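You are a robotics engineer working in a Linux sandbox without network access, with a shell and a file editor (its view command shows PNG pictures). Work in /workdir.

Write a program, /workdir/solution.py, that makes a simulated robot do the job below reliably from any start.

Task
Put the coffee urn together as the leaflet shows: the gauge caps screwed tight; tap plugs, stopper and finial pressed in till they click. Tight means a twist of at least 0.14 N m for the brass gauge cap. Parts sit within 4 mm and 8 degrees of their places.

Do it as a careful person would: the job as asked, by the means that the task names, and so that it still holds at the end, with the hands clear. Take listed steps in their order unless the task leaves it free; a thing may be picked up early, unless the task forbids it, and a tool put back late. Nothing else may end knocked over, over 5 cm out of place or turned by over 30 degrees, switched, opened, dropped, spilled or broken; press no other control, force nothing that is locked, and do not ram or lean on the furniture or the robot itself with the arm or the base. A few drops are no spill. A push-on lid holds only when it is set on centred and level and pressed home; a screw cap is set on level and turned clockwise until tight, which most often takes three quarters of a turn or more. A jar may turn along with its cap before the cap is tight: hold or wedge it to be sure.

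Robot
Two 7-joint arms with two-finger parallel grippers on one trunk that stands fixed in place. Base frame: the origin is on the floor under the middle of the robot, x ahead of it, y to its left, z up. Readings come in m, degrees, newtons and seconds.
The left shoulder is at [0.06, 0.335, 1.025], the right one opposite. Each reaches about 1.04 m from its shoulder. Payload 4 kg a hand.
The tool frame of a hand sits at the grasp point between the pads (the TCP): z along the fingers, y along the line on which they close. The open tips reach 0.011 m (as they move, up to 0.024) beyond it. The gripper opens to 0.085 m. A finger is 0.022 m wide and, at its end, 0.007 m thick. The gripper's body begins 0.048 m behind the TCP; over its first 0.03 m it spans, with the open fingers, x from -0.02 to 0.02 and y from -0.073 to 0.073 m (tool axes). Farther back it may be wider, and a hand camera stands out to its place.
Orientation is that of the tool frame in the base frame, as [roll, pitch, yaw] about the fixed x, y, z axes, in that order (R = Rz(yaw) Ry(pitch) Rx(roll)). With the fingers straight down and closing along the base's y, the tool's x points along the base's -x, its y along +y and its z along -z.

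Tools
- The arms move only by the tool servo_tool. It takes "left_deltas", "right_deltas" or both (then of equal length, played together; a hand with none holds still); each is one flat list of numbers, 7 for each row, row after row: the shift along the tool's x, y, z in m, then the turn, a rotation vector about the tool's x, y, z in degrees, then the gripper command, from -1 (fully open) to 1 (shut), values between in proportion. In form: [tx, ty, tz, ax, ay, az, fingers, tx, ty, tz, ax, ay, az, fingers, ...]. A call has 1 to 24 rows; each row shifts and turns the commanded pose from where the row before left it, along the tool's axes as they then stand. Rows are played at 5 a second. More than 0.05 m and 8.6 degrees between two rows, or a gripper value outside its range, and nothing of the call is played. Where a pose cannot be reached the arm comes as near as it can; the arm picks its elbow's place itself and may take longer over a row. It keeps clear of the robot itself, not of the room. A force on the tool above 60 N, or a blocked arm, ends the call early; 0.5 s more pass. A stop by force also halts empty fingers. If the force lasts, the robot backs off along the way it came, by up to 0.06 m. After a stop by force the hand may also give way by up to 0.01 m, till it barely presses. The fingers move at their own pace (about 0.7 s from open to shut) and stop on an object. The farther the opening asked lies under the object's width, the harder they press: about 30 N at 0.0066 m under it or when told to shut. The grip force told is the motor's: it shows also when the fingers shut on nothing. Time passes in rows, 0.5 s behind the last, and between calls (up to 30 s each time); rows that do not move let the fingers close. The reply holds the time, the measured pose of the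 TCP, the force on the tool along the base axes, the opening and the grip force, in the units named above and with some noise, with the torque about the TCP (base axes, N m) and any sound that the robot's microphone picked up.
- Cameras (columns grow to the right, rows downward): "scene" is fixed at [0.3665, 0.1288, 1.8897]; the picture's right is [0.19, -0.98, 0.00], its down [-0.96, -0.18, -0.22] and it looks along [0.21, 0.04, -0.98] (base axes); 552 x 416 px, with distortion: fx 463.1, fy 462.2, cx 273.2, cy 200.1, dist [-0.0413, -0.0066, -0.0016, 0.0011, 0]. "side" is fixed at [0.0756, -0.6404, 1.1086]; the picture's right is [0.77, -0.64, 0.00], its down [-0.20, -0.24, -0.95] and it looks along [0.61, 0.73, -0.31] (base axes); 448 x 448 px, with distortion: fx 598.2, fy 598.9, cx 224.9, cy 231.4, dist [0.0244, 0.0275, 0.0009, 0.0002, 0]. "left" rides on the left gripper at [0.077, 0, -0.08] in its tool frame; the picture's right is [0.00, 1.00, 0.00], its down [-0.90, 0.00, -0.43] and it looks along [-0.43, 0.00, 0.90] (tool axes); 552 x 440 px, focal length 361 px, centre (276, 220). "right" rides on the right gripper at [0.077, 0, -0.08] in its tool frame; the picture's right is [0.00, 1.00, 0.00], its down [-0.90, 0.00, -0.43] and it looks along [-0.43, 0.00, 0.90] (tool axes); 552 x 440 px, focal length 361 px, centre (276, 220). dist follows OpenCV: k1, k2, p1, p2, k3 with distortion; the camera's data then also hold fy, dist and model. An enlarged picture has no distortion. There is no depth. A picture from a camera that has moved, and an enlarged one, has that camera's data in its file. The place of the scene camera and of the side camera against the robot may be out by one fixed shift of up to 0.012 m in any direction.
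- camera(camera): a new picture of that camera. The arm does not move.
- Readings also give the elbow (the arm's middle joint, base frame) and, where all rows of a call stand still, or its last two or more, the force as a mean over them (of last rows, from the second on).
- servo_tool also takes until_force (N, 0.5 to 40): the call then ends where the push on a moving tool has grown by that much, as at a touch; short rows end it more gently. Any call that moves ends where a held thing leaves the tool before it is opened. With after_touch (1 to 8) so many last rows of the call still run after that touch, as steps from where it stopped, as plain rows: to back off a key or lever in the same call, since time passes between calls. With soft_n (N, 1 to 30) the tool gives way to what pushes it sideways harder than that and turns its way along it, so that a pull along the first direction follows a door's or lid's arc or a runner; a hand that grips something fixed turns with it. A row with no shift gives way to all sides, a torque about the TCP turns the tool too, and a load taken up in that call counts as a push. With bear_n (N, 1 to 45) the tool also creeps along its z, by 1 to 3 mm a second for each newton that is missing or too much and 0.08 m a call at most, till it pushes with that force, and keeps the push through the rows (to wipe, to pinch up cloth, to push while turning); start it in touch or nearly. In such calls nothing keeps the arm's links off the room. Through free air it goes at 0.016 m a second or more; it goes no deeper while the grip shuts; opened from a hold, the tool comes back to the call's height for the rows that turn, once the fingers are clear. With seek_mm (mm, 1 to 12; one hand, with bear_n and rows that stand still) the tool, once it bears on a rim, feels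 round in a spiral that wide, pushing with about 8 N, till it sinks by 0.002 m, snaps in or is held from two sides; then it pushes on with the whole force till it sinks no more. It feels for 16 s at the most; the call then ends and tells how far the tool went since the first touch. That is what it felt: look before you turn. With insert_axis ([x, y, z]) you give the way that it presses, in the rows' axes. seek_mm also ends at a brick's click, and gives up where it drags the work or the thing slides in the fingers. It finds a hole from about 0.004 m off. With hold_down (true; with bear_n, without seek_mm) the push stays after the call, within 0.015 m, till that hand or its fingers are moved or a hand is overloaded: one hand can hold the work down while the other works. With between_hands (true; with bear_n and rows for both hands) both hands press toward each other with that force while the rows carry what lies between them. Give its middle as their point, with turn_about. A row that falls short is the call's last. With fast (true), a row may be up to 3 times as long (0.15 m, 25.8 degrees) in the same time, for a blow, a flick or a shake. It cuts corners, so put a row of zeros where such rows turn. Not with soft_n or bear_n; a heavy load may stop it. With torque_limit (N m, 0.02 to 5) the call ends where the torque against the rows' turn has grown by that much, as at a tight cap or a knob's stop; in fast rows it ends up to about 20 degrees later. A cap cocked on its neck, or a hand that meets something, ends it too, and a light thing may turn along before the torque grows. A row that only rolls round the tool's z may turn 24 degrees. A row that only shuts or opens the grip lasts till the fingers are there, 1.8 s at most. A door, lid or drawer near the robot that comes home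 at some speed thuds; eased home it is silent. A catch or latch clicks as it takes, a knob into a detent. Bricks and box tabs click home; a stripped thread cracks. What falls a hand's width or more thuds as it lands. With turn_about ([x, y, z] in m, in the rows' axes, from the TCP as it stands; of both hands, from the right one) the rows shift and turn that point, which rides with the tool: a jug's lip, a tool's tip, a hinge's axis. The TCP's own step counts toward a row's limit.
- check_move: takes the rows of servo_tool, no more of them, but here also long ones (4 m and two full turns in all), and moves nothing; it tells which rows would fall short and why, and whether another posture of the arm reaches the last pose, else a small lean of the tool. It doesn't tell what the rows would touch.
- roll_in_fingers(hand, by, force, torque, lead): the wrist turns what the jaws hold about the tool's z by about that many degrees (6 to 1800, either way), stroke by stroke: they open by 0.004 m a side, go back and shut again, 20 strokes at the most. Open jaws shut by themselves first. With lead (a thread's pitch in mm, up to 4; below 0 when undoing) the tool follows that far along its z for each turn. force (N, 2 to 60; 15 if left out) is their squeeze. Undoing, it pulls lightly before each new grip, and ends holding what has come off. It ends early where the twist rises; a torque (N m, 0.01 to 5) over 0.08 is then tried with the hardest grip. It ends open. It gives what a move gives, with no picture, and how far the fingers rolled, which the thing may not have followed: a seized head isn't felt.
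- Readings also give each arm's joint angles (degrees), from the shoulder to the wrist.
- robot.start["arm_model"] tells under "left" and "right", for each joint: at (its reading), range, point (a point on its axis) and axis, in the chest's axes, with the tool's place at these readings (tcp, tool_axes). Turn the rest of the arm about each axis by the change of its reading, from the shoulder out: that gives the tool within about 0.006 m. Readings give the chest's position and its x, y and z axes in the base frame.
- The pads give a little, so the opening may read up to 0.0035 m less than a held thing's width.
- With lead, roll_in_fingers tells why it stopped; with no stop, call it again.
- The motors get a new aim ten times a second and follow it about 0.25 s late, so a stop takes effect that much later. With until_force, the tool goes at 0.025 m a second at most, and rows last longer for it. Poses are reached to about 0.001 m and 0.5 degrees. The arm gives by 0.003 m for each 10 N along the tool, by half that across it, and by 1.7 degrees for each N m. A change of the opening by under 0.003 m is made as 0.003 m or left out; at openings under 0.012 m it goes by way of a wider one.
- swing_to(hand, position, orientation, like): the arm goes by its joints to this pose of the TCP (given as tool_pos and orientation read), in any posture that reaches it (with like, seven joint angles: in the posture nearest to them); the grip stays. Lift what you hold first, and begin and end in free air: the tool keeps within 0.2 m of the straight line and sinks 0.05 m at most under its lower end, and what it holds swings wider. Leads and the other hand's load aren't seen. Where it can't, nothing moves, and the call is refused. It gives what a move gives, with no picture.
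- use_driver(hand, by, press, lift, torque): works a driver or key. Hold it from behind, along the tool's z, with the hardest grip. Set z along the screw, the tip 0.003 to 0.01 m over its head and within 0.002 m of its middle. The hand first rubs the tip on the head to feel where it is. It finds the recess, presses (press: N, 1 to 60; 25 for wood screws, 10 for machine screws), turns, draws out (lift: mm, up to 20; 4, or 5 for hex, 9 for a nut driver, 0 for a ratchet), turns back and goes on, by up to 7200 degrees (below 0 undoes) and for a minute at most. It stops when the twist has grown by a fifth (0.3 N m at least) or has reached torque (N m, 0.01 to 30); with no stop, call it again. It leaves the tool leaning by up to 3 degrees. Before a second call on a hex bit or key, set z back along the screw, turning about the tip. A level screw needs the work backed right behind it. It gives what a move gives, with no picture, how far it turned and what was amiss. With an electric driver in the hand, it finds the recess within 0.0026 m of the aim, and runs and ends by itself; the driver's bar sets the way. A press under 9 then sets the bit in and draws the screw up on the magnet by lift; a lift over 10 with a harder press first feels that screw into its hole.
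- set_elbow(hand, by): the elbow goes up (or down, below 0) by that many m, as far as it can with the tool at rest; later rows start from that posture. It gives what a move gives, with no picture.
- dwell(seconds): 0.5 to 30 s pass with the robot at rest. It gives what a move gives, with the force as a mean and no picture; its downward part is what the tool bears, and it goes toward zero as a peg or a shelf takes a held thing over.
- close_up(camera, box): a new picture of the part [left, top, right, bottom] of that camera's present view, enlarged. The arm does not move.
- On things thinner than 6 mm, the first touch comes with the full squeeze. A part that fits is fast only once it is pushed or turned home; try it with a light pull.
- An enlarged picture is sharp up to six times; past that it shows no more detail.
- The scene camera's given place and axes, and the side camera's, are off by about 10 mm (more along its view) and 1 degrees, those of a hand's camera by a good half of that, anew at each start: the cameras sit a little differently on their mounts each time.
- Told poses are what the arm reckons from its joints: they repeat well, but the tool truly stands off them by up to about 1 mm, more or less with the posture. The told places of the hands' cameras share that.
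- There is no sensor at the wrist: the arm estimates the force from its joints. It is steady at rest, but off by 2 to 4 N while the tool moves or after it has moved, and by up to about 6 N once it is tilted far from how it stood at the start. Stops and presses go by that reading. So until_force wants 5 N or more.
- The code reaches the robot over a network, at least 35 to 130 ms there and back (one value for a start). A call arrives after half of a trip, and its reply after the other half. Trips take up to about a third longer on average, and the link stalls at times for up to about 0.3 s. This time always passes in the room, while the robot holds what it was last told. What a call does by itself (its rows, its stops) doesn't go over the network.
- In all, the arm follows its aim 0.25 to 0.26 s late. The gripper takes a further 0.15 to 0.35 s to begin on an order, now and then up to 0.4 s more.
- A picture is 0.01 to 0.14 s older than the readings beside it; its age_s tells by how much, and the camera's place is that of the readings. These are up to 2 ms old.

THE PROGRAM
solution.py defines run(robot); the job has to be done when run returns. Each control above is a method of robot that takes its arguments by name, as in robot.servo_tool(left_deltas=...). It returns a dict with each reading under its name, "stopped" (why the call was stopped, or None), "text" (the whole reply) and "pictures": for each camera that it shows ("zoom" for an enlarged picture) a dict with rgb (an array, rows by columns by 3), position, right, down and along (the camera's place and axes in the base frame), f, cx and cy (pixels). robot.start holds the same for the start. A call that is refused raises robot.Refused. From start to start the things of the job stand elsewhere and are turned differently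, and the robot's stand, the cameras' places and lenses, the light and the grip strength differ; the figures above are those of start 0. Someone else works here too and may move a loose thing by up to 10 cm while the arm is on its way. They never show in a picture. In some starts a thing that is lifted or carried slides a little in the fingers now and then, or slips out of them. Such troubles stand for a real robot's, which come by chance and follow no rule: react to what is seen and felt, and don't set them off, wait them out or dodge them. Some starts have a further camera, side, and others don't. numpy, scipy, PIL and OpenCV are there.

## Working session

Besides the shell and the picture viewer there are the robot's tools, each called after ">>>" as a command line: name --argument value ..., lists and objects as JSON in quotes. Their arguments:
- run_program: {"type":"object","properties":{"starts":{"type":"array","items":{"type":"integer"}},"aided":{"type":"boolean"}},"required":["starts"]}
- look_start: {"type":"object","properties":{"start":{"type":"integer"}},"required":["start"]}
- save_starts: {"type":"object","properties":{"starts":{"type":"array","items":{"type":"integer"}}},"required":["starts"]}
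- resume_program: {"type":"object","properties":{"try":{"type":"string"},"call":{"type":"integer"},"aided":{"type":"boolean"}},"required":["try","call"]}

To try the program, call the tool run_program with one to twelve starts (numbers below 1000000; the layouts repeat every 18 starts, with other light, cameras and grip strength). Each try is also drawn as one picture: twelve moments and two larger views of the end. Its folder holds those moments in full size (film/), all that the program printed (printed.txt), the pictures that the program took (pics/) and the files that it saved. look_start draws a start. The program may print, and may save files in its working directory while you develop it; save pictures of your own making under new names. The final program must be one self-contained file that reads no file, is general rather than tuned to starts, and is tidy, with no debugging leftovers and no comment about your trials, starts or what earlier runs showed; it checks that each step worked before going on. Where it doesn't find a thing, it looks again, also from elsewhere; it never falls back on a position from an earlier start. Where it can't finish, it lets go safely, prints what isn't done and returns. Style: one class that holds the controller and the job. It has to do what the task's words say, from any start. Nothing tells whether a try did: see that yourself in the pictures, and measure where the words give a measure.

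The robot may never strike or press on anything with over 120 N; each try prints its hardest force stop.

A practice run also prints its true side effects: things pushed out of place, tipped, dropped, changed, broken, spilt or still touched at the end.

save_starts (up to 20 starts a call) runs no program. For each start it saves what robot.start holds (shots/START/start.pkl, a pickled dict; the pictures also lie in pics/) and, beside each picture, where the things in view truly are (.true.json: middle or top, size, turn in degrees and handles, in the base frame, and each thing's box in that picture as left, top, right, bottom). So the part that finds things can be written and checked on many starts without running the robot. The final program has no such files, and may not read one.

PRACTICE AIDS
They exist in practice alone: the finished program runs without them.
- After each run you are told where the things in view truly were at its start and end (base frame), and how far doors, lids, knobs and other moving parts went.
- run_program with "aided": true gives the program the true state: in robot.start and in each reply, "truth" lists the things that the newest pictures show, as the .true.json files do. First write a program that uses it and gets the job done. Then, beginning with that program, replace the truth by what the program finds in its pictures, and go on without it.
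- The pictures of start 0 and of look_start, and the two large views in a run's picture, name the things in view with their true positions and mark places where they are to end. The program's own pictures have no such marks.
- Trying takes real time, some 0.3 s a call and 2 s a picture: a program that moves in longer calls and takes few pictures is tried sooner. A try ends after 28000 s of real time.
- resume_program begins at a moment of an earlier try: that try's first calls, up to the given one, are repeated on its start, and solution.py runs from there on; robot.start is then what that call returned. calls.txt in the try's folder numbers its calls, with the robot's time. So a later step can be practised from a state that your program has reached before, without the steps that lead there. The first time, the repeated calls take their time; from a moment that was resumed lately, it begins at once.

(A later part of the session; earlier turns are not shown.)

```bash
cd /workdir && cat src/a_geometry.py src/b_models.py
```

```text
"""Puts the coffee urn together as its leaflet shows.

The hands' cameras find each part by fitting a model of its edges to their pictures. A part is taken, measured in
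the fingers, guided into its seat by sight and touch, and checked there before the next one follows.
All lengths are in millimetres and all angles in degrees, except in the calls to the robot.
"""
import functools
import itertools
import re
from types import SimpleNamespace

import cv2
import numpy as np
from numpy.linalg import inv as inverse
from scipy.optimize import least_squares
from scipy.spatial.transform import Rotation

UP = np.array([0.0, 0.0, 1.0])
NO_SHIFT = np.zeros((1, 3))


# ---------------------------------------------------------------- poses (4 x 4 matrices, mm)

def pose_of(position=(0, 0, 0), rotation=None):
    pose = np.eye(4)
    pose[:3, 3] = position
    if rotation is not None:
        pose[:3, :3] = rotation
    return pose


def turned(degrees):
    """Rotation matrix of a rotation vector given in degrees."""
    return cv2.Rodrigues(np.radians(np.asarray(degrees, float)))[0]


def upright(x=0.0, y=0.0, z=0.0, yaw=0.0):
    return pose_of((x, y, z), turned(UP * yaw))


def nudged(pose, change, pivot=(0, 0, 0)):
    """The pose shifted and turned about a pivot, all six numbers along its own axes."""
    rotation = turned(change[3:])
    return pose @ pose_of(np.add(change[:3], pivot) - rotation @ pivot, rotation)


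def shifted(pose, offset):
    return pose_of(offset) @ pose


def apply(pose, points):
    return np.asarray(points, float) @ pose[:3, :3].T + pose[:3, 3]


def yaw_of(pose):
    return np.degrees(np.arctan2(pose[1, 0], pose[0, 0]))


def lean_of(pose):
    return np.degrees(np.arccos(np.clip(pose[2, 2], -1, 1)))


def gap_between(a, b):
    """Distance (mm) and angle (degrees) from one pose to another."""
    turn = Rotation.from_matrix(a[:3, :3].T @ b[:3, :3])
    return np.linalg.norm(a[:3, 3] - b[:3, 3]), np.degrees(turn.magnitude())


def squares(points):
    """The rows and columns of the points in a map of the floor with 400 by 400 squares of 5 mm."""
    return tuple(np.clip(points[:, :2].T / 5 + [[50], [200]], 0, 399).astype(int))


def hand_axes(heading, tilt):
    """Fingers down and tilted toward the heading, with the camera on the far, upper side."""
    return turned(UP * heading) @ turned((0, -tilt, 0)) @ np.diag([1.0, -1.0, -1.0])


def downward(tool):
    """Whether the fingers point down and close about level, as they have to near the table."""
    return tool[2, 2] < -0.4 and abs(tool[2, 1]) < 0.35


# ---------------------------------------------------------------- shapes

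def shape(rings=(), bands=(), lines=(), sides=(), hull=(), tubes=(), boxes=(), colour=None, spots=()):
    """A thing in its own frame, with the origin under its middle and z up.

    Seen as edges: rings (z, radius[, x, y]), bands (rings that show only from the side), lines (from, to), and
    the outlines of round sides (z0, radius0, z1, radius1) and of a smooth body that spans the hull's points.
    Solid: tubes (z0, z1, outer, inner[, x, y]) and boxes (x0, x1, y0, y1, z0, z1).
    The spots are points of its surface that show its colour.
    """
    def table(rows, width):
        return np.array([tuple(r) + (0,) * (width - len(r)) for r in rows], float).reshape(-1, width)
    bounds = [*boxes, *((x - r, x + r, y - r, y + r, z0, z1) for z0, z1, r, _, x, y in table(tubes, 6))]
    corners = [corner for box in bounds for corner in itertools.product(box[:2], box[2:4], box[4:])]
    return SimpleNamespace(rings=table(rings, 4), bands=table(bands, 4), lines=np.array(lines, float).reshape(-1, 2, 3),
                           sides=table(sides, 4), hull=table(hull, 3),
                           tubes=table(tubes, 6), boxes=table(boxes, 6), corners=table(corners, 3),
                           colour=colour, spots=table(spots, 3), warp=np.eye(4))


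def altered(record, **changes):
    return SimpleNamespace(**{**vars(record), **changes})


def warped(form, warp):
    """How a shape looks once it is squeezed or turned (4 x 4) within its frame."""
    return altered(form, warp=warp, spots=apply(warp, form.spots))


def circle(z, radius, count=12):
    angles = np.arange(count) * 2 * np.pi / count
    return [(radius * np.cos(a), radius * np.sin(a), z) for a in angles]


def frame(x0, x1, y0, y1, z):
    corners = [(x0, y0, z), (x1, y0, z), (x1, y1, z), (x0, y1, z)]
    return [(corners[i - 1], corners[i]) for i in range(4)]


def lathe(profile, bore=None, rings=(), **more):
    """A round thing from its profile of (z, radius) pairs; a bore is (z0, z1, radius)."""
    sides = [(*a, *b) for a, b in zip(profile, profile[1:]) if b[0] > a[0]]
    tubes = []
    for z0, r0, z1, r1 in sides:
        steps = np.linspace((z0, r0), (z1, r1), 2 + int(abs(r1 - r0) // 6))
        for (low, a), (high, b) in zip(steps, steps[1:]):
            hollow = bore is not None and bore[0] <= (low + high) / 2 <= bore[1]
            tubes.append((low, high, min(a, b), bore[2] if hollow else 0))
    mouths = [(z, bore[2]) for z in bore[:2]] if bore else []
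    return shape(rings=[*profile, *mouths, *rings], sides=sides, tubes=tubes, **more)


def block(x, y, z0, z1):
    """The edges of a box that reaches x and y to either side."""
    return (frame(-x, x, -y, y, z0) + frame(-x, x, -y, y, z1)
            + [((a, b, z0), (a, b, z1)) for a in (-x, x) for b in (-y, y)])


def rounded(x, y, z0, z1, radius):
    """Points on the rounded corners of a box that reaches x and y to either side."""
    ways = np.array([way for way in itertools.product((0, 1, 2), repeat=3) if 2 in way], float)
    corner = (x, y, (z1 - z0) / 2) + radius * (ways / np.linalg.norm(ways, axis=1, keepdims=True) - 1)
    return [point * signs + UP * (z0 + z1) / 2 for point in corner for signs in itertools.product((-1, 1), repeat=3)]


def edge_points(form, eye, spacing):
    """Points along the edges of a shape as seen from the eye, and the edges' directions."""
    points, directions, lines = [], [], list(form.lines)
    eye = apply(inverse(form.warp), eye)
    for z, radius, x, y in [*form.rings, *(form.bands if np.hypot(*eye[:2]) > 0.3 * abs(eye[2]) else ())]:
        count = int(np.clip(2 * np.pi * radius / spacing, 16, 120))
        angles = (np.arange(count) + 0.5) * 2 * np.pi / count
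        points.append(np.c_[x + radius * np.cos(angles), y + radius * np.sin(angles), np.full(count, z)])
        directions.append(np.c_[-np.sin(angles), np.cos(angles), np.zeros(count)])
    if len(form.hull):
        rays = (form.hull - eye) @ np.linalg.svd(eye[None])[2].T
        rim = cv2.convexHull((1000 * rays[:, 1:] / rays[:, :1]).astype(np.float32), returnPoints=False)[:, 0]
        lines += zip(form.hull[rim], form.hull[np.roll(rim, 1)])
    for z0, r0, z1, r1 in form.sides:
        cosine = (r0 + (r1 - r0) * (eye[2] - z0) / (z1 - z0)) / max(np.hypot(*eye[:2]), 1e-6)
        if abs(cosine) < 0.95:
            for a in np.arctan2(eye[1], eye[0]) + np.array([-1, 1]) * np.arccos(cosine):
                lines.append(np.array([(r * np.cos(a), r * np.sin(a), z) for z, r in ((z0, r0), (z1, r1))]))
    for start, end in lines:
        length = np.linalg.norm(end - start)
        along = (end - start) / length
        sight = (eye - start) / np.linalg.norm(eye - start)
        count = int(np.clip(length * np.linalg.norm(np.cross(along, sight)) / spacing + 0.5, 0, 50))
        points.append(start + np.outer((np.arange(count) + 0.5) / max(count, 1), end - start))
        directions.append(np.tile(along, (count, 1)))
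    return apply(form.warp, np.vstack(points)), np.vstack(directions) @ form.warp[:3, :3].T


def hidden(form, points, eye, margin):
    """Which points the shape's solids, grown by the margin, hide from the eye."""
    points = apply(inverse(form.warp), points)
    rays = apply(inverse(form.warp), eye) - points
    rays = np.where(np.abs(rays) < 1e-9, 1e-9, rays)
    result = np.zeros(len(points), bool)
    for z0, z1, outer, inner, x, y in form.tubes:
        ends = (np.array([[z0 - margin], [z1 + margin]]) - points[:, 2]) / rays[:, 2]
        first, last = np.maximum(ends.min(0), 0), np.minimum(ends.max(0), 1)
        flat, way = points[:, :2] - (x, y), rays[:, :2]
        nearest = np.clip(-(flat * way).sum(1) / (way * way).sum(1), first, last)
        radii = np.linalg.norm(flat + np.array([first, nearest, last])[..., None] * way, axis=2)
        result |= (first < last) & (radii[1] < outer + margin) & (radii.max(0) > (inner - margin) * (inner > 0))
    for box in form.boxes:
        ends = (np.array([box[0::2] - margin, box[1::2] + margin])[:, None] - points) / rays
        result |= np.maximum(ends.min(0).max(1), 0) < np.minimum(ends.max(0).min(1), 1)
    return result


def skin(form, spacing):
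    """Points all over the surface of the shape's solids."""
    def spread(low, high):
        return np.linspace(low, high, 2 + int((high - low) // spacing))
    points = []
    for z0, z1, outer, _, x, y in form.tubes:
        points += [np.add(circle(z, outer, 8 + int(6 * outer // spacing)), (x, y, 0)) for z in spread(z0, z1)]
    for box in form.boxes:
        cells = np.stack(np.meshgrid(*(spread(*box[k:k + 2]) for k in (0, 2, 4))), -1).reshape(-1, 3)
        points.append(cells[((cells == box[0::2]) | (cells == box[1::2])).any(1)])
    return np.vstack(points)


def gaps_to(form, points, within):
    """For each of the shape's solids its distance from the nearest point, below zero where one lies inside."""
    points = points[((points > form.corners.min(0) - within) & (points < form.corners.max(0) + within)).all(1)]
    if len(points) == 0:
        return []
    beyond = [np.maximum(box[0::2] - points, points - box[1::2]) for box in form.boxes]
    for z0, z1, outer, inner, x, y in form.tubes:
        radii = np.hypot(points[:, 0] - x, points[:, 1] - y)
        beyond.append(np.c_[np.maximum(radii - outer, inner - radii if inner else -outer),
                            np.maximum(z0 - points[:, 2], points[:, 2] - z1)])
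    return [(np.linalg.norm(np.maximum(b, 0), axis=1) + np.minimum(b.max(1), 0)).min() for b in beyond]


def between(start, end, step, turn_step=8.0):
    """Poses in even steps along the straight way from start to end, the start left out."""
    turn = Rotation.from_matrix(start[:3, :3].T @ end[:3, :3]).as_rotvec(degrees=True)
    shift = end[:3, 3] - start[:3, 3]
    count = int(max(np.linalg.norm(shift) / step, np.linalg.norm(turn) / turn_step)) + 1
    return [pose_of(start[:3, 3] + share * shift, start[:3, :3] @ turned(share * turn))
            for share in np.arange(1, count + 1) / count]


EDGE_CONTRAST = 0.035
EDGE_NOISE = 0.5

# Ranges of log(red / green), log(green / blue) and log(brightness), all against the table's white.
COLOURS = {
    'brass': ((0.08, 0.36), (0.35, 9), (-1.6, 9)), 'wood': ((0.08, 0.36), (0.2, 1.0), (-1.2, 9)),
    'orange': ((0.36, 1.0), (0.5, 9), (-1.4, 9)), 'red': ((0.85, 9), (-0.5, 1.0), (-1.4, 9)),
    'blue': ((-9, -0.1), (-9, -0.3), (-1.4, 9)), 'black': ((-9, 9), (-9, 9), (-9, -1.2)),
    'grey': ((-0.12, 0.12), (-0.2, 0.12), (-3, 9)), 'greenish': ((-0.4, -0.025), (-0.1, 0.4), (-1.4, 9)),
    'green': ((-0.4, -0.06), (-0.1, 0.4), (-1.4, 9))}


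def tip_of(width):
    """How far the finger tips reach beyond the TCP at this opening."""
    return 24.3 - 57.15 + np.sqrt(57.15 ** 2 - (width / 2 - 6.2) ** 2)


def finger_edges(width, inset):
    """Points along the fingers' edges, so far on their lighter side: in the light strips and past the pads' tips."""
    points = [(10.5, y, z) for y in (1.8 + inset, 7.1 - inset) for z in range(-35, -14, 4)]
    points += [(10.5, y, inset - 37.25) for y in (3, 4, 5, 6)] + [(x, 0, inset - 0.45) for x in range(-6, 7, 2)]
    return np.array([(x, side * (width / 2 + y), tip_of(width) + z) for x, y, z in points for side in (-1, 1)])


def gripper_shape(width):
    """The fingers with their links, and the whole hand with its camera and wrist, in the tool frame."""
    tip, half = tip_of(width), width / 2
    finger = [(-10.8, 10.8, half, half + 7, tip - 37.5, tip), (-9, 9, half, half + 13, tip - 37.5, tip - 6),
              (-14, 14, half + 8, half + 20, tip - 42, tip - 28), (-14, 14, half + 3, half + 31, tip - 58, tip - 40),
              (-19, 19, 0, 62 + 0.13 * width, -100, -62), (-19, 19, half + 3, 48 + 0.25 * width, -66, tip - 56)]
    fingers = finger + [(x0, x1, -y1, -y0, z0, z1) for x0, x1, y0, y1, z0, z1 in finger]
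    body = [(-20, 20, -38, 38, -100, -48), (-55, 38, -38, 38, -145, -83), (38, 99, -24, 24, -125, -83),
            (-46, 80, -46, 46, -180, -140), (-48, 48, -48, 48, -350, -180)]
    edges = [((10.5, y, -37), (10.5, y, -7)) for y in (1.8, 7.1)] + [((-6, 0, -0.45), (6, 0, -0.45))]
    edges += [((10.5, 2, z), (10.5, 6.5, z)) for z in (-37.25, -2.55)]
    lines = [[(x, side * (half + y), tip + z) for x, y, z in edge] for edge in edges for side in (-1, 1)]
    return shape(lines=lines, boxes=fingers), shape(boxes=fingers + body)


GAUGES = [(-94, 40), (-94, -40)]
TAPS = [(-150, 40), (-150, -40)]
FILLER = (0, -99)

URN = shape(
    rings=[(198, 76.4), (198, 73.2), (196.5, 71.55), (190, 57.8), (187.7, 55.7)]
    + [(*ring, *at) for at in GAUGES for ring in ((195, 9.6), (195, 7.9), (193.6, 6.6), (116, 10.6), (116, 8.65))]
    + [(*ring, *at) for at in TAPS for ring in ((108, 12.2), (108, 7.65), (106.6, 6.56))]
    + [(*ring, *FILLER) for ring in ((186, 15), (186, 12.27), (184.6, 11.15))],
    lines=[((-190, -70, 0), (-190, 70, 0))] + [((-188, y, z), (-110, y, z)) for y in (-76.6, 76.6) for z in (0, 12)],
    tubes=[(0, 190, 75, 58), (190, 198, 76.4, 73.2), (151, 186, 15, 12.3, *FILLER)]
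    + [(*tube, *at) for at in GAUGES for tube in ((183, 195, 9.6, 7.9), (167, 183, 11.6, 6.7), (92, 116, 10.6, 8.7))]
    + [(*tube, *at) for at in TAPS for tube in ((80, 108, 12.2, 7.7), (67, 80, 5, 0))],
    boxes=[(-190, -60, -76.6, 76.6, 0, 4), (-190, -109, 71.5, 76.6, 0, 12), (-190, -109, -76.6, -71.5, 0, 12),
           (-113, -109, -76.6, 76.6, 0, 12), (-140, -60, 34, 46, 88, 100), (-140, -60, -46, -34, 88, 100)])


def plug_shape(colour):
    return lathe([(0, 6), (18, 6), (18, 8.5), (22, 8.5)], hull=rounded(5.2, 17.6, 22.7, 41.6, 1.9),
                 boxes=[(-4.6, 4.6, -17, 17, 23.3, 41.2)], colour=colour,
                 spots=[(x, y, z) for y in (-12, -4, 4, 12) for x, z in ((0, 42), (-5.2, 33), (5.2, 33))])


SHAPES = {
    'urn': URN,
    'rack': shape(lines=block(22.5, 100, 0, 25), boxes=[(-22.5, 22.5, -100, 100, 0, 25)], colour='wood',
                  spots=[(x, y, 25) for x in (-15, 15) for y in range(-90, 91, 20)]),
    'tray': shape(lines=block(70, 36, 0, 20) + frame(-67, 67, -33, 33, 20) + frame(-67, 67, -33, 33, 3),
                  boxes=[(-70, 70, -36, 36, 0, 3), (-70, 70, -36, -33, 0, 20), (-70, 70, 33, 36, 0, 20),
                         (-70, -67, -36, 36, 0, 20), (67, 70, -36, 36, 0, 20)],
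                  colour='grey', spots=[(x, y, 3) for y in (-20, 0, 20) for x in (-50, -25, 0, 25, 50)]),
    'grid': shape(lines=block(32, 66, 0, 10), boxes=[(-32, 32, -66, 66, 0, 10), (-12, 12, -3, 3, 10, 28)],
                  colour='black', spots=[(x, y, 10) for x in (-29, 0, 29) for y in range(-63, 64, 21)]),
    'blue plug': plug_shape('blue'),
    'red plug': plug_shape('red'),
    'glass': lathe([(0.5, 5.9), (104, 5.9)], bands=[(z, 6.4) for z in (22, 37.5, 53, 68, 83)],
                   colour='greenish', spots=circle(105, 4.5, 8) + circle(95, 6, 6)),
    'seal': lathe([(0, 9.35), (9, 9.35)], bore=(0, 8.3, 6.5), colour='orange',
                  spots=circle(9, 8) + circle(4.5, 9.4)),
    'cap': lathe([(0, 13.75), (26.3, 13.7), (28, 12.3)], bore=(0, 26, 10.3), colour='brass',
                 spots=circle(28, 8) + circle(14, 14) + circle(0, 12)),
    'stopper': lathe([(0, 10.2), (12, 10.4), (12, 15), (25, 15), (28, 12)], colour='black',
                     spots=circle(28, 8) + circle(19, 15) + circle(0, 6)),
    'pot': lathe([(0, 54), (100, 54), (100, 63), (103, 63), (103, 54), (120, 54)], bore=(3, 118.6, 50.5),
                 colour='grey', spots=circle(103, 59) + circle(3, 30)),
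    'basket': lathe([(0, 46.8), (45, 47), (45, 55.85), (48, 55.85), (48, 47), (61, 47)], bore=(38, 59.8, 43.9),
                    rings=[(38, 36.7)], colour='brass', spots=circle(48, 53) + circle(25, 47)),
    'spreader': lathe([(0, 41.55), (2, 41.55), (2, 3.3), (7, 3.3), (7, 9), (23, 9), (25.5, 7)], colour='black',
                      spots=circle(25.5, 4, 6) + circle(16, 9, 6)),
    'lid': lathe([(0.5, 70), (35.8, 70), (52, 52), (62, 12.3), (78, 12.3), (80, 10.5), (80, 4), (90, 4)],
                 colour='black', spots=circle(80, 8, 6) + circle(70, 12.3, 6)),
    'finial': shape(rings=[(0, 9), (0, 4.5), (13, 9)], sides=[(0, 9, 13, 9)],
                    hull=[point for ring in ((13, 9), (19, 12.2), (26, 11.5), (33.8, 6), (37, 0))
                          for point in circle(*ring, 20)],
                    tubes=[(0, 17, 9, 0), (17, 25, 11.3, 0), (18.5, 20, 12.1, 0), (25, 31, 7.5, 0), (31, 36, 2, 0)],
                    colour='brass', spots=circle(29, 9) + circle(7, 9.1)),
}
FALLEN_SHAPES = {**SHAPES, 'glass': altered(SHAPES['glass'], colour='green', spots=np.array(
    [spot for z in range(12, 100, 16) for spot in circle(z, 5.9, 7)]))}
COUNTS = {kind: 2 if kind in ('glass', 'seal', 'cap') else 1 for kind in SHAPES}
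RACK_FEET = {'glass': 5, 'blue plug': 7, 'red plug': 7}
RACK_HOLES = {75: 'glass', 28: 'glass', -22: 'blue plug', -78: 'red plug'}
OBLONG = ('rack', 'tray', 'grid', 'blue plug', 'red plug')
WIDE = ('tray', 'grid', 'pot', 'basket', 'spreader', 'lid')
REVERSIBLE = ('glass', 'seal')
FLAT = ('tray', 'grid', 'spreader', 'lid')
HELD_BY_RIM = ('pot', 'basket')

# The angles from upright at which a part that has fallen over can come to rest.
LEANS = {'blue plug': (102,), 'red plug': (102,), 'glass': (90,), 'seal': (90,), 'cap': (90, 180),
         'stopper': (66, 90, 180), 'pot': (85,), 'basket': (79,), 'finial': (80,)}


def handling(width, low, back, tilts, entry, spots=((0, 0),), spare=(13, 7), lift=25, slide=0, short=0,
             clicks=False, squeeze=0):
    """How a part is held and put in, in its own frame.

    The fingers close along its y on a spot of this width; the pads' lowest corner is at the height
    low, so far back from the spot. The hand's tilts and spare openings are listed best first. The
    part comes free after the lift, and meets its seat's guides at the entry height; where there is
    no room above the seat, it slides in from so far in front, is let down a little short of its seat
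    and pushed home. A soft part is squeezed only to the given opening.
    """
    return SimpleNamespace(**locals())


HANDLING = {
    'tray': handling(3, 8, 10, (8, 0), 8, spots=((0, -34.5), (0, 34.5)), spare=(20, 12), slide=64, short=4.5),
    'grid': handling(6, 12, 2, (50,), 16, spare=(18, 12), slide=64),
    'blue plug': handling(36, 24, 3, (45,), 18, spare=(7,), lift=35, clicks=True),
    'red plug': handling(36, 24, 3, (45,), 18, spare=(7,), lift=35, clicks=True),
    'glass': handling(12, 94, 1.5, (35, 25, 45), 92, lift=35),
    'seal': handling(18.7, 1, 2, (22, 30, 40), 13, squeeze=13),
    'cap': handling(27.6, 12, 4, (25, 35, 45), 16),
    'stopper': handling(29.6, 13.5, 3, (30, 40, 20), 12, clicks=True),
    'pot': handling(5, 105, 6, (30, 40, 20), 104, spots=((0, 52.2), (0, -52.2)), spare=(17,)),
    'basket': handling(3.5, 50, 4, (30, 40, 20), 45, spots=((0, 45.5), (0, -45.5)), spare=(17,)),
    'spreader': handling(18, 9, 5, (20, 30), 23),
    'lid': handling(24.6, 64, 2, (35, 45, 25), 38),
    'finial': handling(24.5, 10, 2, (35, 45, 25, 55), 11, clicks=True),
}

# Where a small part may be held just to move it: the height, the width there, and the turn of the line of closing.
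ACROSS, SIDEWAYS, ENDWAYS = (0, 0, 0), (0, 0, 90), (90, 0, 0)
PLUG_HOLDS = [(23, 36, ACROSS), (34, 11.2, SIDEWAYS), (6, 12, ACROSS), (21, 42, ENDWAYS)]
PASSING_HOLDS = {
    'blue plug': PLUG_HOLDS, 'red plug': PLUG_HOLDS, 'glass': [(height, 12, ACROSS) for height in (52, 78, 26)],
    'seal': [(4.5, 18.7, ACROSS), (4.5, 9, ENDWAYS)], 'cap': [(14, 27.6, ACROSS), (14, 28, ENDWAYS)],
    'stopper': [(18, 29.6, ACROSS), (14, 28, ENDWAYS)], 'finial': [(19, 24.5, ACROSS), (18.5, 37, ENDWAYS)]}

# The leaflet's steps in their order: the part, what it goes on, and its seat there.
LEAFLET = [
    ('tray', 'urn', upright(-150, 0, 4, -90)), ('grid', 'tray', upright(0, 0, 4, 90)),
    ('blue plug', 'urn', upright(*TAPS[0], 90)), ('red plug', 'urn', upright(*TAPS[1], 90)),
    *((kind, 'urn', upright(*at, z)) for kind, z in (('glass', 103), ('seal', 195), ('cap', 190)) for at in GAUGES),
    ('stopper', 'urn', upright(*FILLER, 174)), ('pot', 'urn', upright(z=90)), ('basket', 'urn', upright(z=165)),
    ('spreader', 'urn', upright(z=203)), ('lid', 'urn', upright(z=190)), ('finial', 'lid', upright(z=80)),
]
GRIP_SLACK = 2.2
TRIES_ASIDE = [(0, 0, 0), (0, 0, 0), (-2, 0, 0), (2, 0, 0), (0, 2, 0), (0, -2, 0)]
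CAP_TRAVEL = 4
CAP_LEAST_TURN = 500
CAP_PITCH = 1.5
CAP_TORQUE = 0.28

TABLE = SimpleNamespace(x=(490, 960), y=(-350, 680), z=720)
LEAFLET_STAND = shape(boxes=[(0, 10, -225, 225, 0, 290)]), pose_of((865, 510, TABLE.z), turned((0, 34, 0)))
MIDDLE = 110
SHOULDERS = {'left': np.array([60, 335, 1025]), 'right': np.array([60, -335, 1025])}
SIDES = {'left': 1, 'right': -1}
EASY_POSTURE = [0, 20, 0, 100, 0, 50, 0]
FREE_HEIGHT = 1120

# Viewpoints over a hand's half of the table: x, distance from the middle, height, heading and tilt.
VIEWPOINTS = [(600, 275, 490, 0, 30), (620, 0, 500, 0, 30), (760, 260, 460, 0, 25), (660, 400, 440, -60, 40),
              (520, 250, 440, 0, 25), (780, 60, 480, -10, 32)]

# The loose things in the order of the search, and the likeness from which each is taken as found.
SURE = {'grid': 0.6, 'basket': 0.5, 'pot': 0.42, 'lid': 0.38, 'spreader': 0.42, 'tray': 0.38, 'rack': 0.38,
        'blue plug': 0.33, 'red plug': 0.33, 'glass': 0.17, 'stopper': 0.45, 'cap': 0.4, 'finial': 0.5, 'seal': 0.45}
SURE_FALLEN = 0.3
SURE_SEATED = 0.22
RIVALS = {'cap': [('finial', -0.15)], 'finial': [('cap', 0.15)]}


@functools.lru_cache(maxsize=None)
def hand_skin(width):
    return skin(gripper_shape(width)[1], 6)


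@functools.lru_cache(maxsize=None)
def skin_of(kind):
    return skin(SHAPES[kind], 5)


@functools.lru_cache(maxsize=None)
def middle_of(kind):
    return UP * skin_of(kind)[:, 2].max() / 2


@functools.lru_cache(maxsize=None)
def radius_of(kind):
    return np.linalg.norm(skin_of(kind) - middle_of(kind), axis=1).max()


def search_step(kind):
    """The step (mm) of a first search for a part that may lie in any way."""
    return 2.8 if kind == 'glass' else np.clip(radius_of(kind) / 9, 2.2, 4.5)


def orientations(kind):
    """Rotations that cover the ways in which a part may lie, near enough to one another for a first search."""
    apart = np.degrees(2.4 * search_step(kind) / radius_of(kind))
    most, tilt = (30, 15) if kind in FLAT else (90 if kind in REVERSIBLE else 180, apart)
    for lean in np.linspace(0, most, int(np.ceil(most / tilt)) + 1):
        for heading in np.linspace(0, 2 * np.pi, 1 + int(360 * np.sin(np.radians(lean)) / tilt), endpoint=False):
            for spin in np.arange(0, 180, apart) if kind in OBLONG else [0]:
                yield turned((lean * np.cos(heading), lean * np.sin(heading), 0)) @ turned(UP * spin)


@functools.lru_cache(maxsize=None)
def rests(kind):
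    """The leans and poses in which a part rests on a level floor, with its middle over the origin."""
    found = []
    for lean, spin in itertools.product((0, *LEANS.get(kind, ())), (0, 180)):
        rotation = turned((0, lean, 0)) @ turned(UP * spin)
        position = -rotation[0] @ middle_of(kind), 0, -(skin_of(kind) @ rotation[2]).min()
        found.append((lean, pose_of(position, rotation)))
    return found


def swing_of(kind, pose):
    """The turn about the vertical (degrees) that moves a part's ends by a millimetre; zero if no turn shows."""
    if kind not in OBLONG and abs(pose[2, 2]) > 0.95:
        return 0.0
    return np.degrees(1 / np.hypot(*pose[:2, :3] @ (skin_of(kind) - middle_of(kind)).T).max())


def flipped(kind, pose):
    return nudged(pose, (0, 0, 0, 0, 180, 0), middle_of(kind))


def spins(kind, pose):
    """The poses in which a part looks the same as in this one."""
    poses = [pose]
    if kind in REVERSIBLE and lean_of(pose) > 45:
        poses.append(flipped(kind, pose))
    return [pose @ upright(yaw=yaw) for pose in poses for yaw in range(0, 360, 180 if kind in OBLONG else 15)]


def passing_holds(kind):
    """Holds just for moving a small part: cost, the tool's axes, the spot, the width there and how much it may differ.

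    A round part may also be held askew, where it turns in the closing fingers.
    """
    for rank, (height, width, turn) in enumerate(PASSING_HOLDS[kind]):
        for tilt in range(-180, 180, 15) if turn != ENDWAYS or kind in OBLONG else (90,):
            yield 6 * rank, turned(turn) @ hand_axes(0, tilt), UP * height, width, GRIP_SLACK
    for skew, tilt in itertools.product((-66, -45, -22, 22, 45, 66), (90, 65, 115)):
        axes, middle = turned((skew, 0, 0)) @ hand_axes(0, tilt), middle_of(kind)
        span = (skin_of(kind) - middle) @ axes[:, 1]
        if kind not in RACK_FEET:
            yield 25, axes, middle + axes[:, 1] * (span.min() + span.max()) / 2, np.ptp(span), 14


def grips(kind, final):
    """Ways to hold a part, with the tool's pose in the part's frame; only the final ones can put it in its seat."""
    how = HANDLING[kind]

    def grip(cost, axes, spot, on_pad, width=how.width, slack=GRIP_SLACK):
        pose = pose_of(spot - axes @ np.add(on_pad, UP * tip_of(width)), axes)
        return SimpleNamespace(cost=cost, pose=pose, width=width, slack=np.inf if how.squeeze else slack,
                               squeeze=how.squeeze if width == how.width else 0)

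    for rank, tilt in enumerate(how.tilts):
        for x, y in how.spots:
            yield grip(1.5 * rank, hand_axes(0, tilt), (x - how.back, y, how.low), (-11, 0, 0))
    for cost, depth in () if kind in WIDE else ((40, 7), (43, 4.3), (46, 1.5)):
        for tilt in (90, 75) if final else ():
            yield grip(cost + (90 - tilt) / 5, hand_axes(0, tilt), UP * (how.low + 11), -UP * depth)
        for (extra, axes, spot, *size), edge in () if final else itertools.product(passing_holds(kind), (0, -7, 7)):
            lean = min((lean for lean, rest in rests(kind) if downward(rest[:3, :3] @ axes)), default=np.inf)
            yield grip(cost + extra + lean / 2 + abs(edge), axes, spot, (edge, 0, -depth), *size)
```

```bash
cd /workdir && cat src/c_vision.py
```

```text
# ---------------------------------------------------------------- finding shapes in pictures

def developed(rgb, white):
    """A picture's tones for finding edges, and its hues. The fourth tone is the faint green by which glass shows."""
    logs = np.log((cv2.GaussianBlur(rgb.astype(np.float32), (0, 0), 0.7) + 6) / (white + 6))
    hues = np.dstack([logs[..., 0] - logs[..., 1], logs[..., 1] - logs[..., 2], logs.max(2)])
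    green = np.clip(-0.03 - hues[..., 0], 0, 0.08) * np.clip(hues[..., 2] + 1.4, 0, 1)
    tone = np.dstack([np.sqrt(rgb / 255 + 0.01), 2 * green]).astype(np.float32)
    return dict(rgb=rgb, hues=hues, tone=tone, smooth=cv2.GaussianBlur(tone, (0, 0), 0.7), fields={})


def eye_of(view):
    return apply(view.tool, view.mount[:3, 3])


def pixels(view, pose, points):
    seen = apply(inverse(view.tool @ view.mount) @ pose, points)
    return view.centre + view.f * seen[..., :2] / np.maximum(seen[..., 2:], 1.0)


def pixel_size(view, pose):
    """Millimetres for a pixel at the place of the pose."""
    return max(apply(inverse(view.tool @ view.mount), pose[:3, 3])[2], 60.0) / view.f


def sample(image, places):
    """The image at places (..., ..., 2); zero outside it."""
    return cv2.remap(image, (places - 0.5).astype(np.float32), None, cv2.INTER_LINEAR)


def framed(view, places, margin):
    """Which places lie inside the picture by the margin."""
    return ((places > margin) & (places < np.subtract(view.rgb.shape[1::-1], margin))).all(-1)


def screened(points, eye, others, margin):
    """Which points any of the others, given as (shape, pose) and grown by the margin, hide from the eye."""
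    result = np.zeros(len(points), bool)
    for form, pose in others:
        result |= hidden(form, apply(inverse(pose), points), apply(inverse(pose), eye), margin)
    return result


def in_sight(view, form, pose, points, others):
    """Which points of the shape show in the picture; others are (shape, pose) that may hide them."""
    screens = [(form, pose), (view.gripper, view.tool), *others]
    return framed(view, pixels(view, pose, points), 4) & ~screened(apply(pose, points), eye_of(view), screens, -0.4)


def outline(view, form, pose, spacing, others=()):
    """The edge points of the shape that show in the picture, and their normals there."""
    eye = apply(inverse(pose), eye_of(view))
    points, directions = edge_points(form, eye, spacing)
    seen = in_sight(view, form, pose, points, others)
    points, directions = points[seen], directions[seen]
    along = pixels(view, pose, points + 0.1 * directions) - pixels(view, pose, points)
    along /= np.linalg.norm(along, axis=1, keepdims=True) + 1e-12
    return points, along[:, ::-1] * (1, -1)


def edge_field(view, step):
    """Edge direction (as a doubled angle) times a saturating strength, for a search in steps of so many pixels."""
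    step = round(max(step, 0.7) * 2) / 2
    if step not in view.fields:
        sigma = max(0.7, step / 3)
        tone = cv2.GaussianBlur(view.tone, (0, 0), sigma)
        gx, gy = (cv2.Sobel(tone, cv2.CV_32F, dx, 1 - dx, scale=(sigma + 0.5) / 8) for dx in (1, 0))
        xx, yy, xy = ((a * b).sum(2) for a, b in ((gx, gx), (gy, gy), (gx, gy)))
        field = np.dstack([xx - yy, 2 * xy]) / (xx + yy + EDGE_CONTRAST ** 2)[..., None]
        view.fields[step] = cv2.GaussianBlur(field, (0, 0), step / 2.5)
    return view.fields[step]


def match(view, form, pose, shifts, step, others=()):
    """How well the picture's edges agree with the shape at the pose, for each shift along its axes."""
    scale = pixel_size(view, pose)
    points, normals = outline(view, form, pose, max(2 * step, 4 * scale), others)
    if len(points) < 12:
        return np.zeros(len(shifts))
    doubled = np.c_[normals[:, 0] ** 2 - normals[:, 1] ** 2, 2 * normals[:, 0] * normals[:, 1]]
    found = sample(edge_field(view, step / scale), pixels(view, pose, points + shifts[:, None]))
    return np.einsum('snk,nk->s', found, doubled) / len(points)


def colour_mask(view, colour):
    """One where the picture shows the colour, zero elsewhere."""
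    if colour not in view.fields:
        low, high = np.array(COLOURS[colour]).T
        view.fields[colour] = ((view.hues > low) & (view.hues < high)).all(2).astype(np.float32)
    return view.fields[colour]


def tint(view, form, pose, shifts, others=()):
    """The share of the shape's spots that show its colour, for each shift along its axes."""
    spots = form.spots[in_sight(view, form, pose, form.spots, others)]
    if len(spots) == 0:
        return np.ones(len(shifts))
    return sample(colour_mask(view, form.colour), pixels(view, pose, spots + shifts[:, None])).mean(1)


def agreement(view, form, pose, shifts, step, others=()):
    """How well edges and colours together bear out the shape, for each shift along its axes."""
    return match(view, form, pose, shifts, step, others) * (1 + tint(view, form, pose, shifts, others))


def grid(reach, step):
    """Shifts up to the reach along each of three axes."""
    axes = [np.arange(-(r // step), r // step + 1) * step for r in reach]
    return np.stack(np.meshgrid(*axes), -1).reshape(-1, 3).astype(float)


def best_first(scored):
    return sorted(scored, key=lambda item: -item[0])


def scan(view, form, anchors, shifts, step, others=(), peaks=1):
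    """The likeliest poses of the shape around each anchor (shifts along the base's axes), the best first."""
    found = []
    for anchor in anchors:
        own = shifts @ anchor[:3, :3]
        share = tint(view, form, anchor, own, others)
        own, share = own[share > 0.4], share[share > 0.4]
        scores = match(view, form, anchor, own, step, others) * share if len(own) else share
        for _ in range(peaks):
            if scores.max(initial=0) > 0:
                best = own[scores.argmax()]
                found.append((scores.max(), anchor @ pose_of(best)))
                scores[np.linalg.norm(own - best, axis=1) < 15] = 0
    return best_first(found)


def home_in(view, form, pose, reach, step, turn=(0, 0, 0), others=(), pivot=(0, 0, 0)):
    """The best pose within a reach along the shape's axes and a turn either way, in ever finer steps."""
    reach, turn = np.array(reach, float), np.array(turn, float)
    size = np.linalg.norm(edge_points(form, UP * 1000, 6)[0] - pivot, axis=1).max()
    while True:
        shifts, turn_step = grid(reach, step), np.degrees(1.5 * step / size)
        count = int(np.linalg.norm(turn) / turn_step + 0.5)
        trials = [nudged(pose, np.r_[0, 0, 0, turn * k / max(count, 1)], pivot) for k in range(-count, count + 1)]
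        scores = np.array([agreement(view, form, trial, shifts, step, others) for trial in trials])
        best, shift = np.unravel_index(scores.argmax(), scores.shape)
        pose = trials[best] @ pose_of(shifts[shift])
        if step < 1.5 * pixel_size(view, pose) or step < 0.7:
            return pose
        turn *= min(1, turn_step / (np.linalg.norm(turn) + 1e-9))
        reach, step = np.minimum(reach, 1.01 * step), step / 2


def likeness(view, form, pose, others=()):
    """From 0 to 1: how well the picture's edges and colours bear out the shape at this pose."""
    edges = match(view, form, pose, NO_SHIFT, max(1.5 * pixel_size(view, pose), 0.6), others)[0]
    return edges * min(1.0, 0.1 + 1.3 * tint(view, form, pose, NO_SHIFT, others)[0])


def share_in_sight(view, form, pose, others=()):
    """The share of the shape's edges that neither the picture's border nor another thing hides."""
    eye = apply(inverse(pose), eye_of(view))
    points = edge_points(form, eye, 4)[0]
    return in_sight(view, form, pose, points, others).sum() / max((~hidden(form, points, eye, -0.4)).sum(), 1)


def nearest_edges(view, form, pose, reach, others=()):
    """For each edge point of the shape, the clearest edge of the picture within reach (mm) across it."""
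    scale = pixel_size(view, pose)
    points, normals = outline(view, form, pose, 4 * scale, others)
    if len(points) == 0:
        return SimpleNamespace(points=points, normals=normals, places=normals, scale=scale)
    places = pixels(view, pose, points)
    width = max(1.5, reach / scale)
    offsets = np.arange(-width - 1, width + 1.01, 0.5)
    across = places[:, None] + offsets[:, None] * normals[:, None]
    along = (normals[:, ::-1] * (1, -1))[:, None]
    profile = sum(sample(view.smooth, across + k * along) for k in (-1.5, 0, 1.5)) / 3
    slope, offsets = np.linalg.norm(profile[:, 2:] - profile[:, :-2], axis=2), offsets[1:-1]
    before, here, after = slope[:, :-2], slope[:, 1:-1], slope[:, 2:]
    merit = np.where((here >= before) & (here > after), here, 0) * np.exp(-(offsets[1:-1] / width) ** 2)
    best = np.arange(len(points)), merit.argmax(1)
    bend = before[best] - 2 * here[best] + after[best] - 1e-9
    offset = offsets[1:-1][best[1]] + np.clip(0.25 * (before[best] - after[best]) / bend, -0.25, 0.25)
    clear = merit.max(1) > 0.6 * EDGE_CONTRAST
    return SimpleNamespace(points=points[clear], normals=normals[clear], scale=scale,
                           places=(places + offset[:, None] * normals)[clear])


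def misfit(view, pose, edges):
    """Millimetres by which each edge point lies beside its edge in the picture."""
    return ((pixels(view, pose, edges.points) - edges.places) * edges.normals).sum(1) * edges.scale


def robust_step(residuals, values, spreads, tolerance):
    """One outlier-proof least-squares step; each value is drawn toward zero by its spread."""
    start = residuals(values)
    free = np.flatnonzero(spreads)
    slopes = np.array([residuals(values + 0.01 * np.eye(len(values))[k]) - start for k in free]).T / 0.01
    prior = 1 / np.asarray(spreads, float)[free] ** 2
    change = np.zeros(len(free))
    for _ in range(8):
        weights = 1 / (1 + ((start + slopes @ change) / tolerance) ** 2) ** 2 / EDGE_NOISE ** 2
        change = -np.linalg.solve((slopes.T * weights) @ slopes + np.diag(prior),
                                  slopes.T @ (weights * start) + prior * values[free])
    values = values.copy()
    values[free] += change
    return values


def refine(views, form, pose, spreads, others=(), pivot=(0, 0, 0), reaches=(1.0, 0.7, 0.5)):
    """The pose fitted to the edges in the pictures; the spreads tell how freely it may shift and turn."""
    def misfits(change):
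        return np.concatenate([misfit(view, nudged(pose, change, pivot), own) for view, own in zip(views, edges)])

    change = np.zeros(6)
    for reach in reaches:
        edges = [nearest_edges(view, form, nudged(pose, change, pivot), reach, others) for view in views]
        if sum(len(own.points) for own in edges) < 8:
            return pose
        change = robust_step(misfits, change, spreads, max(reach, 1.5 * edges[0].scale) / 2)
    return nudged(pose, change, pivot)


def find_fingers(views, width):
    """The pose in which the fingers appear in the first view, by their edges in all views laid over it."""
    view = altered(views[0], smooth=np.mean([view.smooth for view in views], 0))
    light, pose, sight = view.smooth[..., :3].mean(2), view.tool, view.mount[:3, 2]

    def contrast(trial, shifts, inset):
        inside, outside = (pixels(view, trial, finger_edges(width, way) + shifts[:, None]) for way in (inset, -inset))
        steps, seen = np.clip(sample(light, inside) - sample(light, outside), -0.1, 0.1), framed(view, outside, 2)
        return np.where(seen, steps, 0.05).mean(1)

    for reach, step, inset, turns in (((20, 18, 27), 1.5, 1.8, [0]), ((4, 4, 4), 0.5, 1.0, np.arange(-2, 2.1, 0.5)),
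                                      ((1.5, 1.5, 1.5), 0.25, 0.4, np.arange(-0.6, 0.7, 0.2))):
        shifts = grid(reach, step)
        trials = [nudged(pose, np.r_[0, 0, 0, sight * turn]) for turn in turns]
        scores = np.array([contrast(trial, shifts, inset) for trial in trials])
        best, shift = np.unravel_index(scores.argmax(), scores.shape)
        pose = trials[best] @ pose_of(shifts[shift])
    return refine([altered(view, gripper=shape())], view.gripper, pose, [3, 3, 3, 1, 1, 1], reaches=(0.7, 0.5, 0.4))


def fit_in_fingers(view, form, known, others, wide):
    """The pose of a held part that may have slid since it was known, and its likeness."""
    spot = apply(inverse(known) @ view.tool, (0, 0, 12))
    sight = spot - apply(inverse(known) @ view.tool, view.mount[:3, 3])
    sight /= np.linalg.norm(sight)
    across = np.cross(sight, (0, 1, 0))
    if wide:
        sway = 2.0 if abs(spot[1]) > 20 else 0.3
        spreads = [2, 0.4, 2, sway, 1.5, sway]
        starts = [home_in(view, form, known, (6, 0, 7.5), 1.5, (0, 0, 0), others, spot),
                  home_in(view, form, known, (4, 0, 4), 2, (3.5 * sway, 0, 0), others, spot)]
    else:
        spreads = [2, 0.4, 2, 0.3, 0.4, 0]
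        shifts = np.outer(np.arange(-7, 7.1, 0.5), across)
        starts = [known @ pose_of(shifts[agreement(view, form, known, shifts, 1, others).argmax()])]
    fits = [refine([view], form, pose, spreads, others, spot) for pose in (known, *starts)]
    qualities = [likeness(view, form, pose, others) - 0.04 * (pose is not fits[0]) for pose in fits]
    pose = fits[np.argmax(qualities)]
    if not wide:  # A small part's size in the picture tells too little of its distance.
        pose = pose @ pose_of(sight * (sight @ (apply(inverse(pose) @ known, spot) - spot)))
    return pose, max(qualities)


def triangulate(first, second, form, pose, depths, others=()):
    """The pose as fitted in the first view, moved along the line of sight to where the second bears it out best."""
    sight = pose[:3, 3] - eye_of(first)
    trials = [shifted(pose, sight / sight[2] * depth) for depth in depths]
    fits = [refine([second], form, trial, [0.4, 0.4, 0.1, 0, 0, 0], others, reaches=(0.5,)) for trial in trials]
    qualities = [likeness(second, form, fit, others) for fit in fits]
    return trials[np.argmax(qualities)], max(qualities)


def grid_sits(view, tray, pose, others):
    """Whether the black grid shows at this pose, with the tray's bright rim uncovered on all four sides of it."""
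    black, shifts = colour_mask(view, 'black'), grid((2, 2, 0), 0.5)[:, None]
    covered = [sample(black, pixels(view, tray, np.linspace(*side, 16)[4:-4] + shifts)).mean(1).min()
               for side in frame(-68.5, 68.5, -34.5, 34.5, 20)]
    print('   rims', covered, tint(view, SHAPES['grid'], pose, np.zeros((1, 3)), others)[0])  #DEV
    return max(covered) < 0.6 and tint(view, SHAPES['grid'], pose, NO_SHIFT, others)[0] > 0.7


def plausibility(views, kind, pose, shifts, step, floor):
    """The views' agreement with a part for each shift along its axes, less where it would sink into the floor."""
    sunk = floor - 2 - apply(pose, skin_of(kind))[:, 2].min() - shifts @ pose[2, :3]
    return sum(agreement(view, FALLEN_SHAPES[kind], pose, shifts, step) for view in views) - 0.04 * np.maximum(sunk, 0)


def climb(views, kind, pose, floor):
    """A part's pose, shifted and turned freely in ever finer steps for as long as the views bear it out better."""
    axes = np.eye(3)[:3 if kind in OBLONG else 2]
    step, swing = search_step(kind), np.degrees(1 / radius_of(kind))
    for _ in range(25):
        shifts, turns = grid((step,) * 3, step), np.r_[[(0, 0, 0)], axes, -axes] * step * swing
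        trials = [nudged(pose, np.r_[0, 0, 0, turn], middle_of(kind)) for turn in turns]
        scores = np.array([plausibility(views, kind, trial, shifts, 1.5 * step, floor) for trial in trials])
        best, shift = np.unravel_index(scores.argmax(), scores.shape)
        if scores.max() > scores[0, len(shifts) // 2] + 0.005:
            pose = trials[best] @ pose_of(shifts[shift])
        elif step < 1:
            break
        else:
            step /= 2
    spreads = np.r_[1, 1, 1, swing * axes.sum(0)]
    return refine(views, SHAPES[kind], pose, spreads, pivot=middle_of(kind))


def resting_guesses(views, kind, point, floor):
    """Scored poses of a part at rest on the floor, near the first view's line of sight through a point."""
    eye, step, guesses = eye_of(views[0]), search_step(kind), []
    for (_, rest), yaw in itertools.product(rests(kind), range(0, 360, 12)):
        spot = eye + (point - eye) * (floor + apply(rest, middle_of(kind))[2] - eye[2]) / (point[2] - eye[2])
        pose = upright(*spot[:2], floor, yaw) @ rest
        shifts = grid((2 * step, 2 * step, 0), step / 1.5) @ pose[:3, :3]
        scores = plausibility(views, kind, pose, shifts, step, floor)
        guesses.append((scores.max(), pose @ pose_of(shifts[scores.argmax()])))
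    return guesses


def fit_freely(views, kind, guesses, floor):
    """Poses that two views bear out, from scored guesses that lack the depth in the first."""
    fits = []
    for score, pose in guesses:
        sight = middle_of(kind) - apply(inverse(pose), eye_of(views[0]))
        shifts = np.outer(np.arange(-1, 1, 0.03) * (radius_of(kind) + 15), sight / np.linalg.norm(sight))
        scores = plausibility(views[1:], kind, pose, shifts, search_step(kind), floor) / 2
        fits.append((score + scores.max(), pose @ pose_of(shifts[scores.argmax()])))
    resting = resting_guesses(views, kind, apply(guesses[0][1], middle_of(kind)), floor)
    return [climb(views, kind, pose, floor) for _, pose in best_first(fits)[:8] + best_first(resting)[:3]]


def calibrate(views, urn_poses, fingers):
    """The camera's true seat on the hand and the urn's pose, from how the urn and the fingers appeared."""
    urn_marks = np.array(circle(198, 75, 4) + [(*at, z) for at in GAUGES for z in (116, 195)]
                         + [(*at, 108) for at in TAPS] + [(*FILLER, 186)])
    finger_marks = np.array([(10, y, z) for y in (-46, 46) for z in (-15, 8)])
    told, first = views[0].mount, upright(*urn_poses[0][:3, 3], yaw_of(urn_poses[0]))
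    # The unknowns: shift and turn of the camera, shift and turn of the urn, and a roll of the fingers' fit.
    spreads = np.array([7, 7, 7, 0.8, 0.8, 0.8, 30, 30, 30, 0.1, 0.1, 10, 0.1])

    def errors(view, mount, pose, appeared, marks):
        change = pixels(altered(view, mount=mount), pose, marks) - pixels(view, appeared, marks)
        return change.ravel() * pixel_size(view, appeared @ pose_of(marks.mean(0)))

    def residuals(values):
        mount, urn = nudged(told, values[:6]), nudged(first, values[6:12])
        rolled = nudged(fingers, np.r_[0, 0, 0, told[:3, 2] * values[12]], finger_marks.mean(0))
        return np.concatenate([errors(view, mount, urn, pose, urn_marks) for view, pose in zip(views, urn_poses)]
                              + 3 * [4 * errors(views[0], mount, views[0].tool, rolled, finger_marks)]
                              + [0.5 * values / spreads])

    fit = least_squares(residuals, np.zeros(13), loss='soft_l1', f_scale=1.0)
    return nudged(told, fit.x[:6]), nudged(first, fit.x[6:12]), np.sqrt(np.mean(fit.fun[:-13] ** 2))
```

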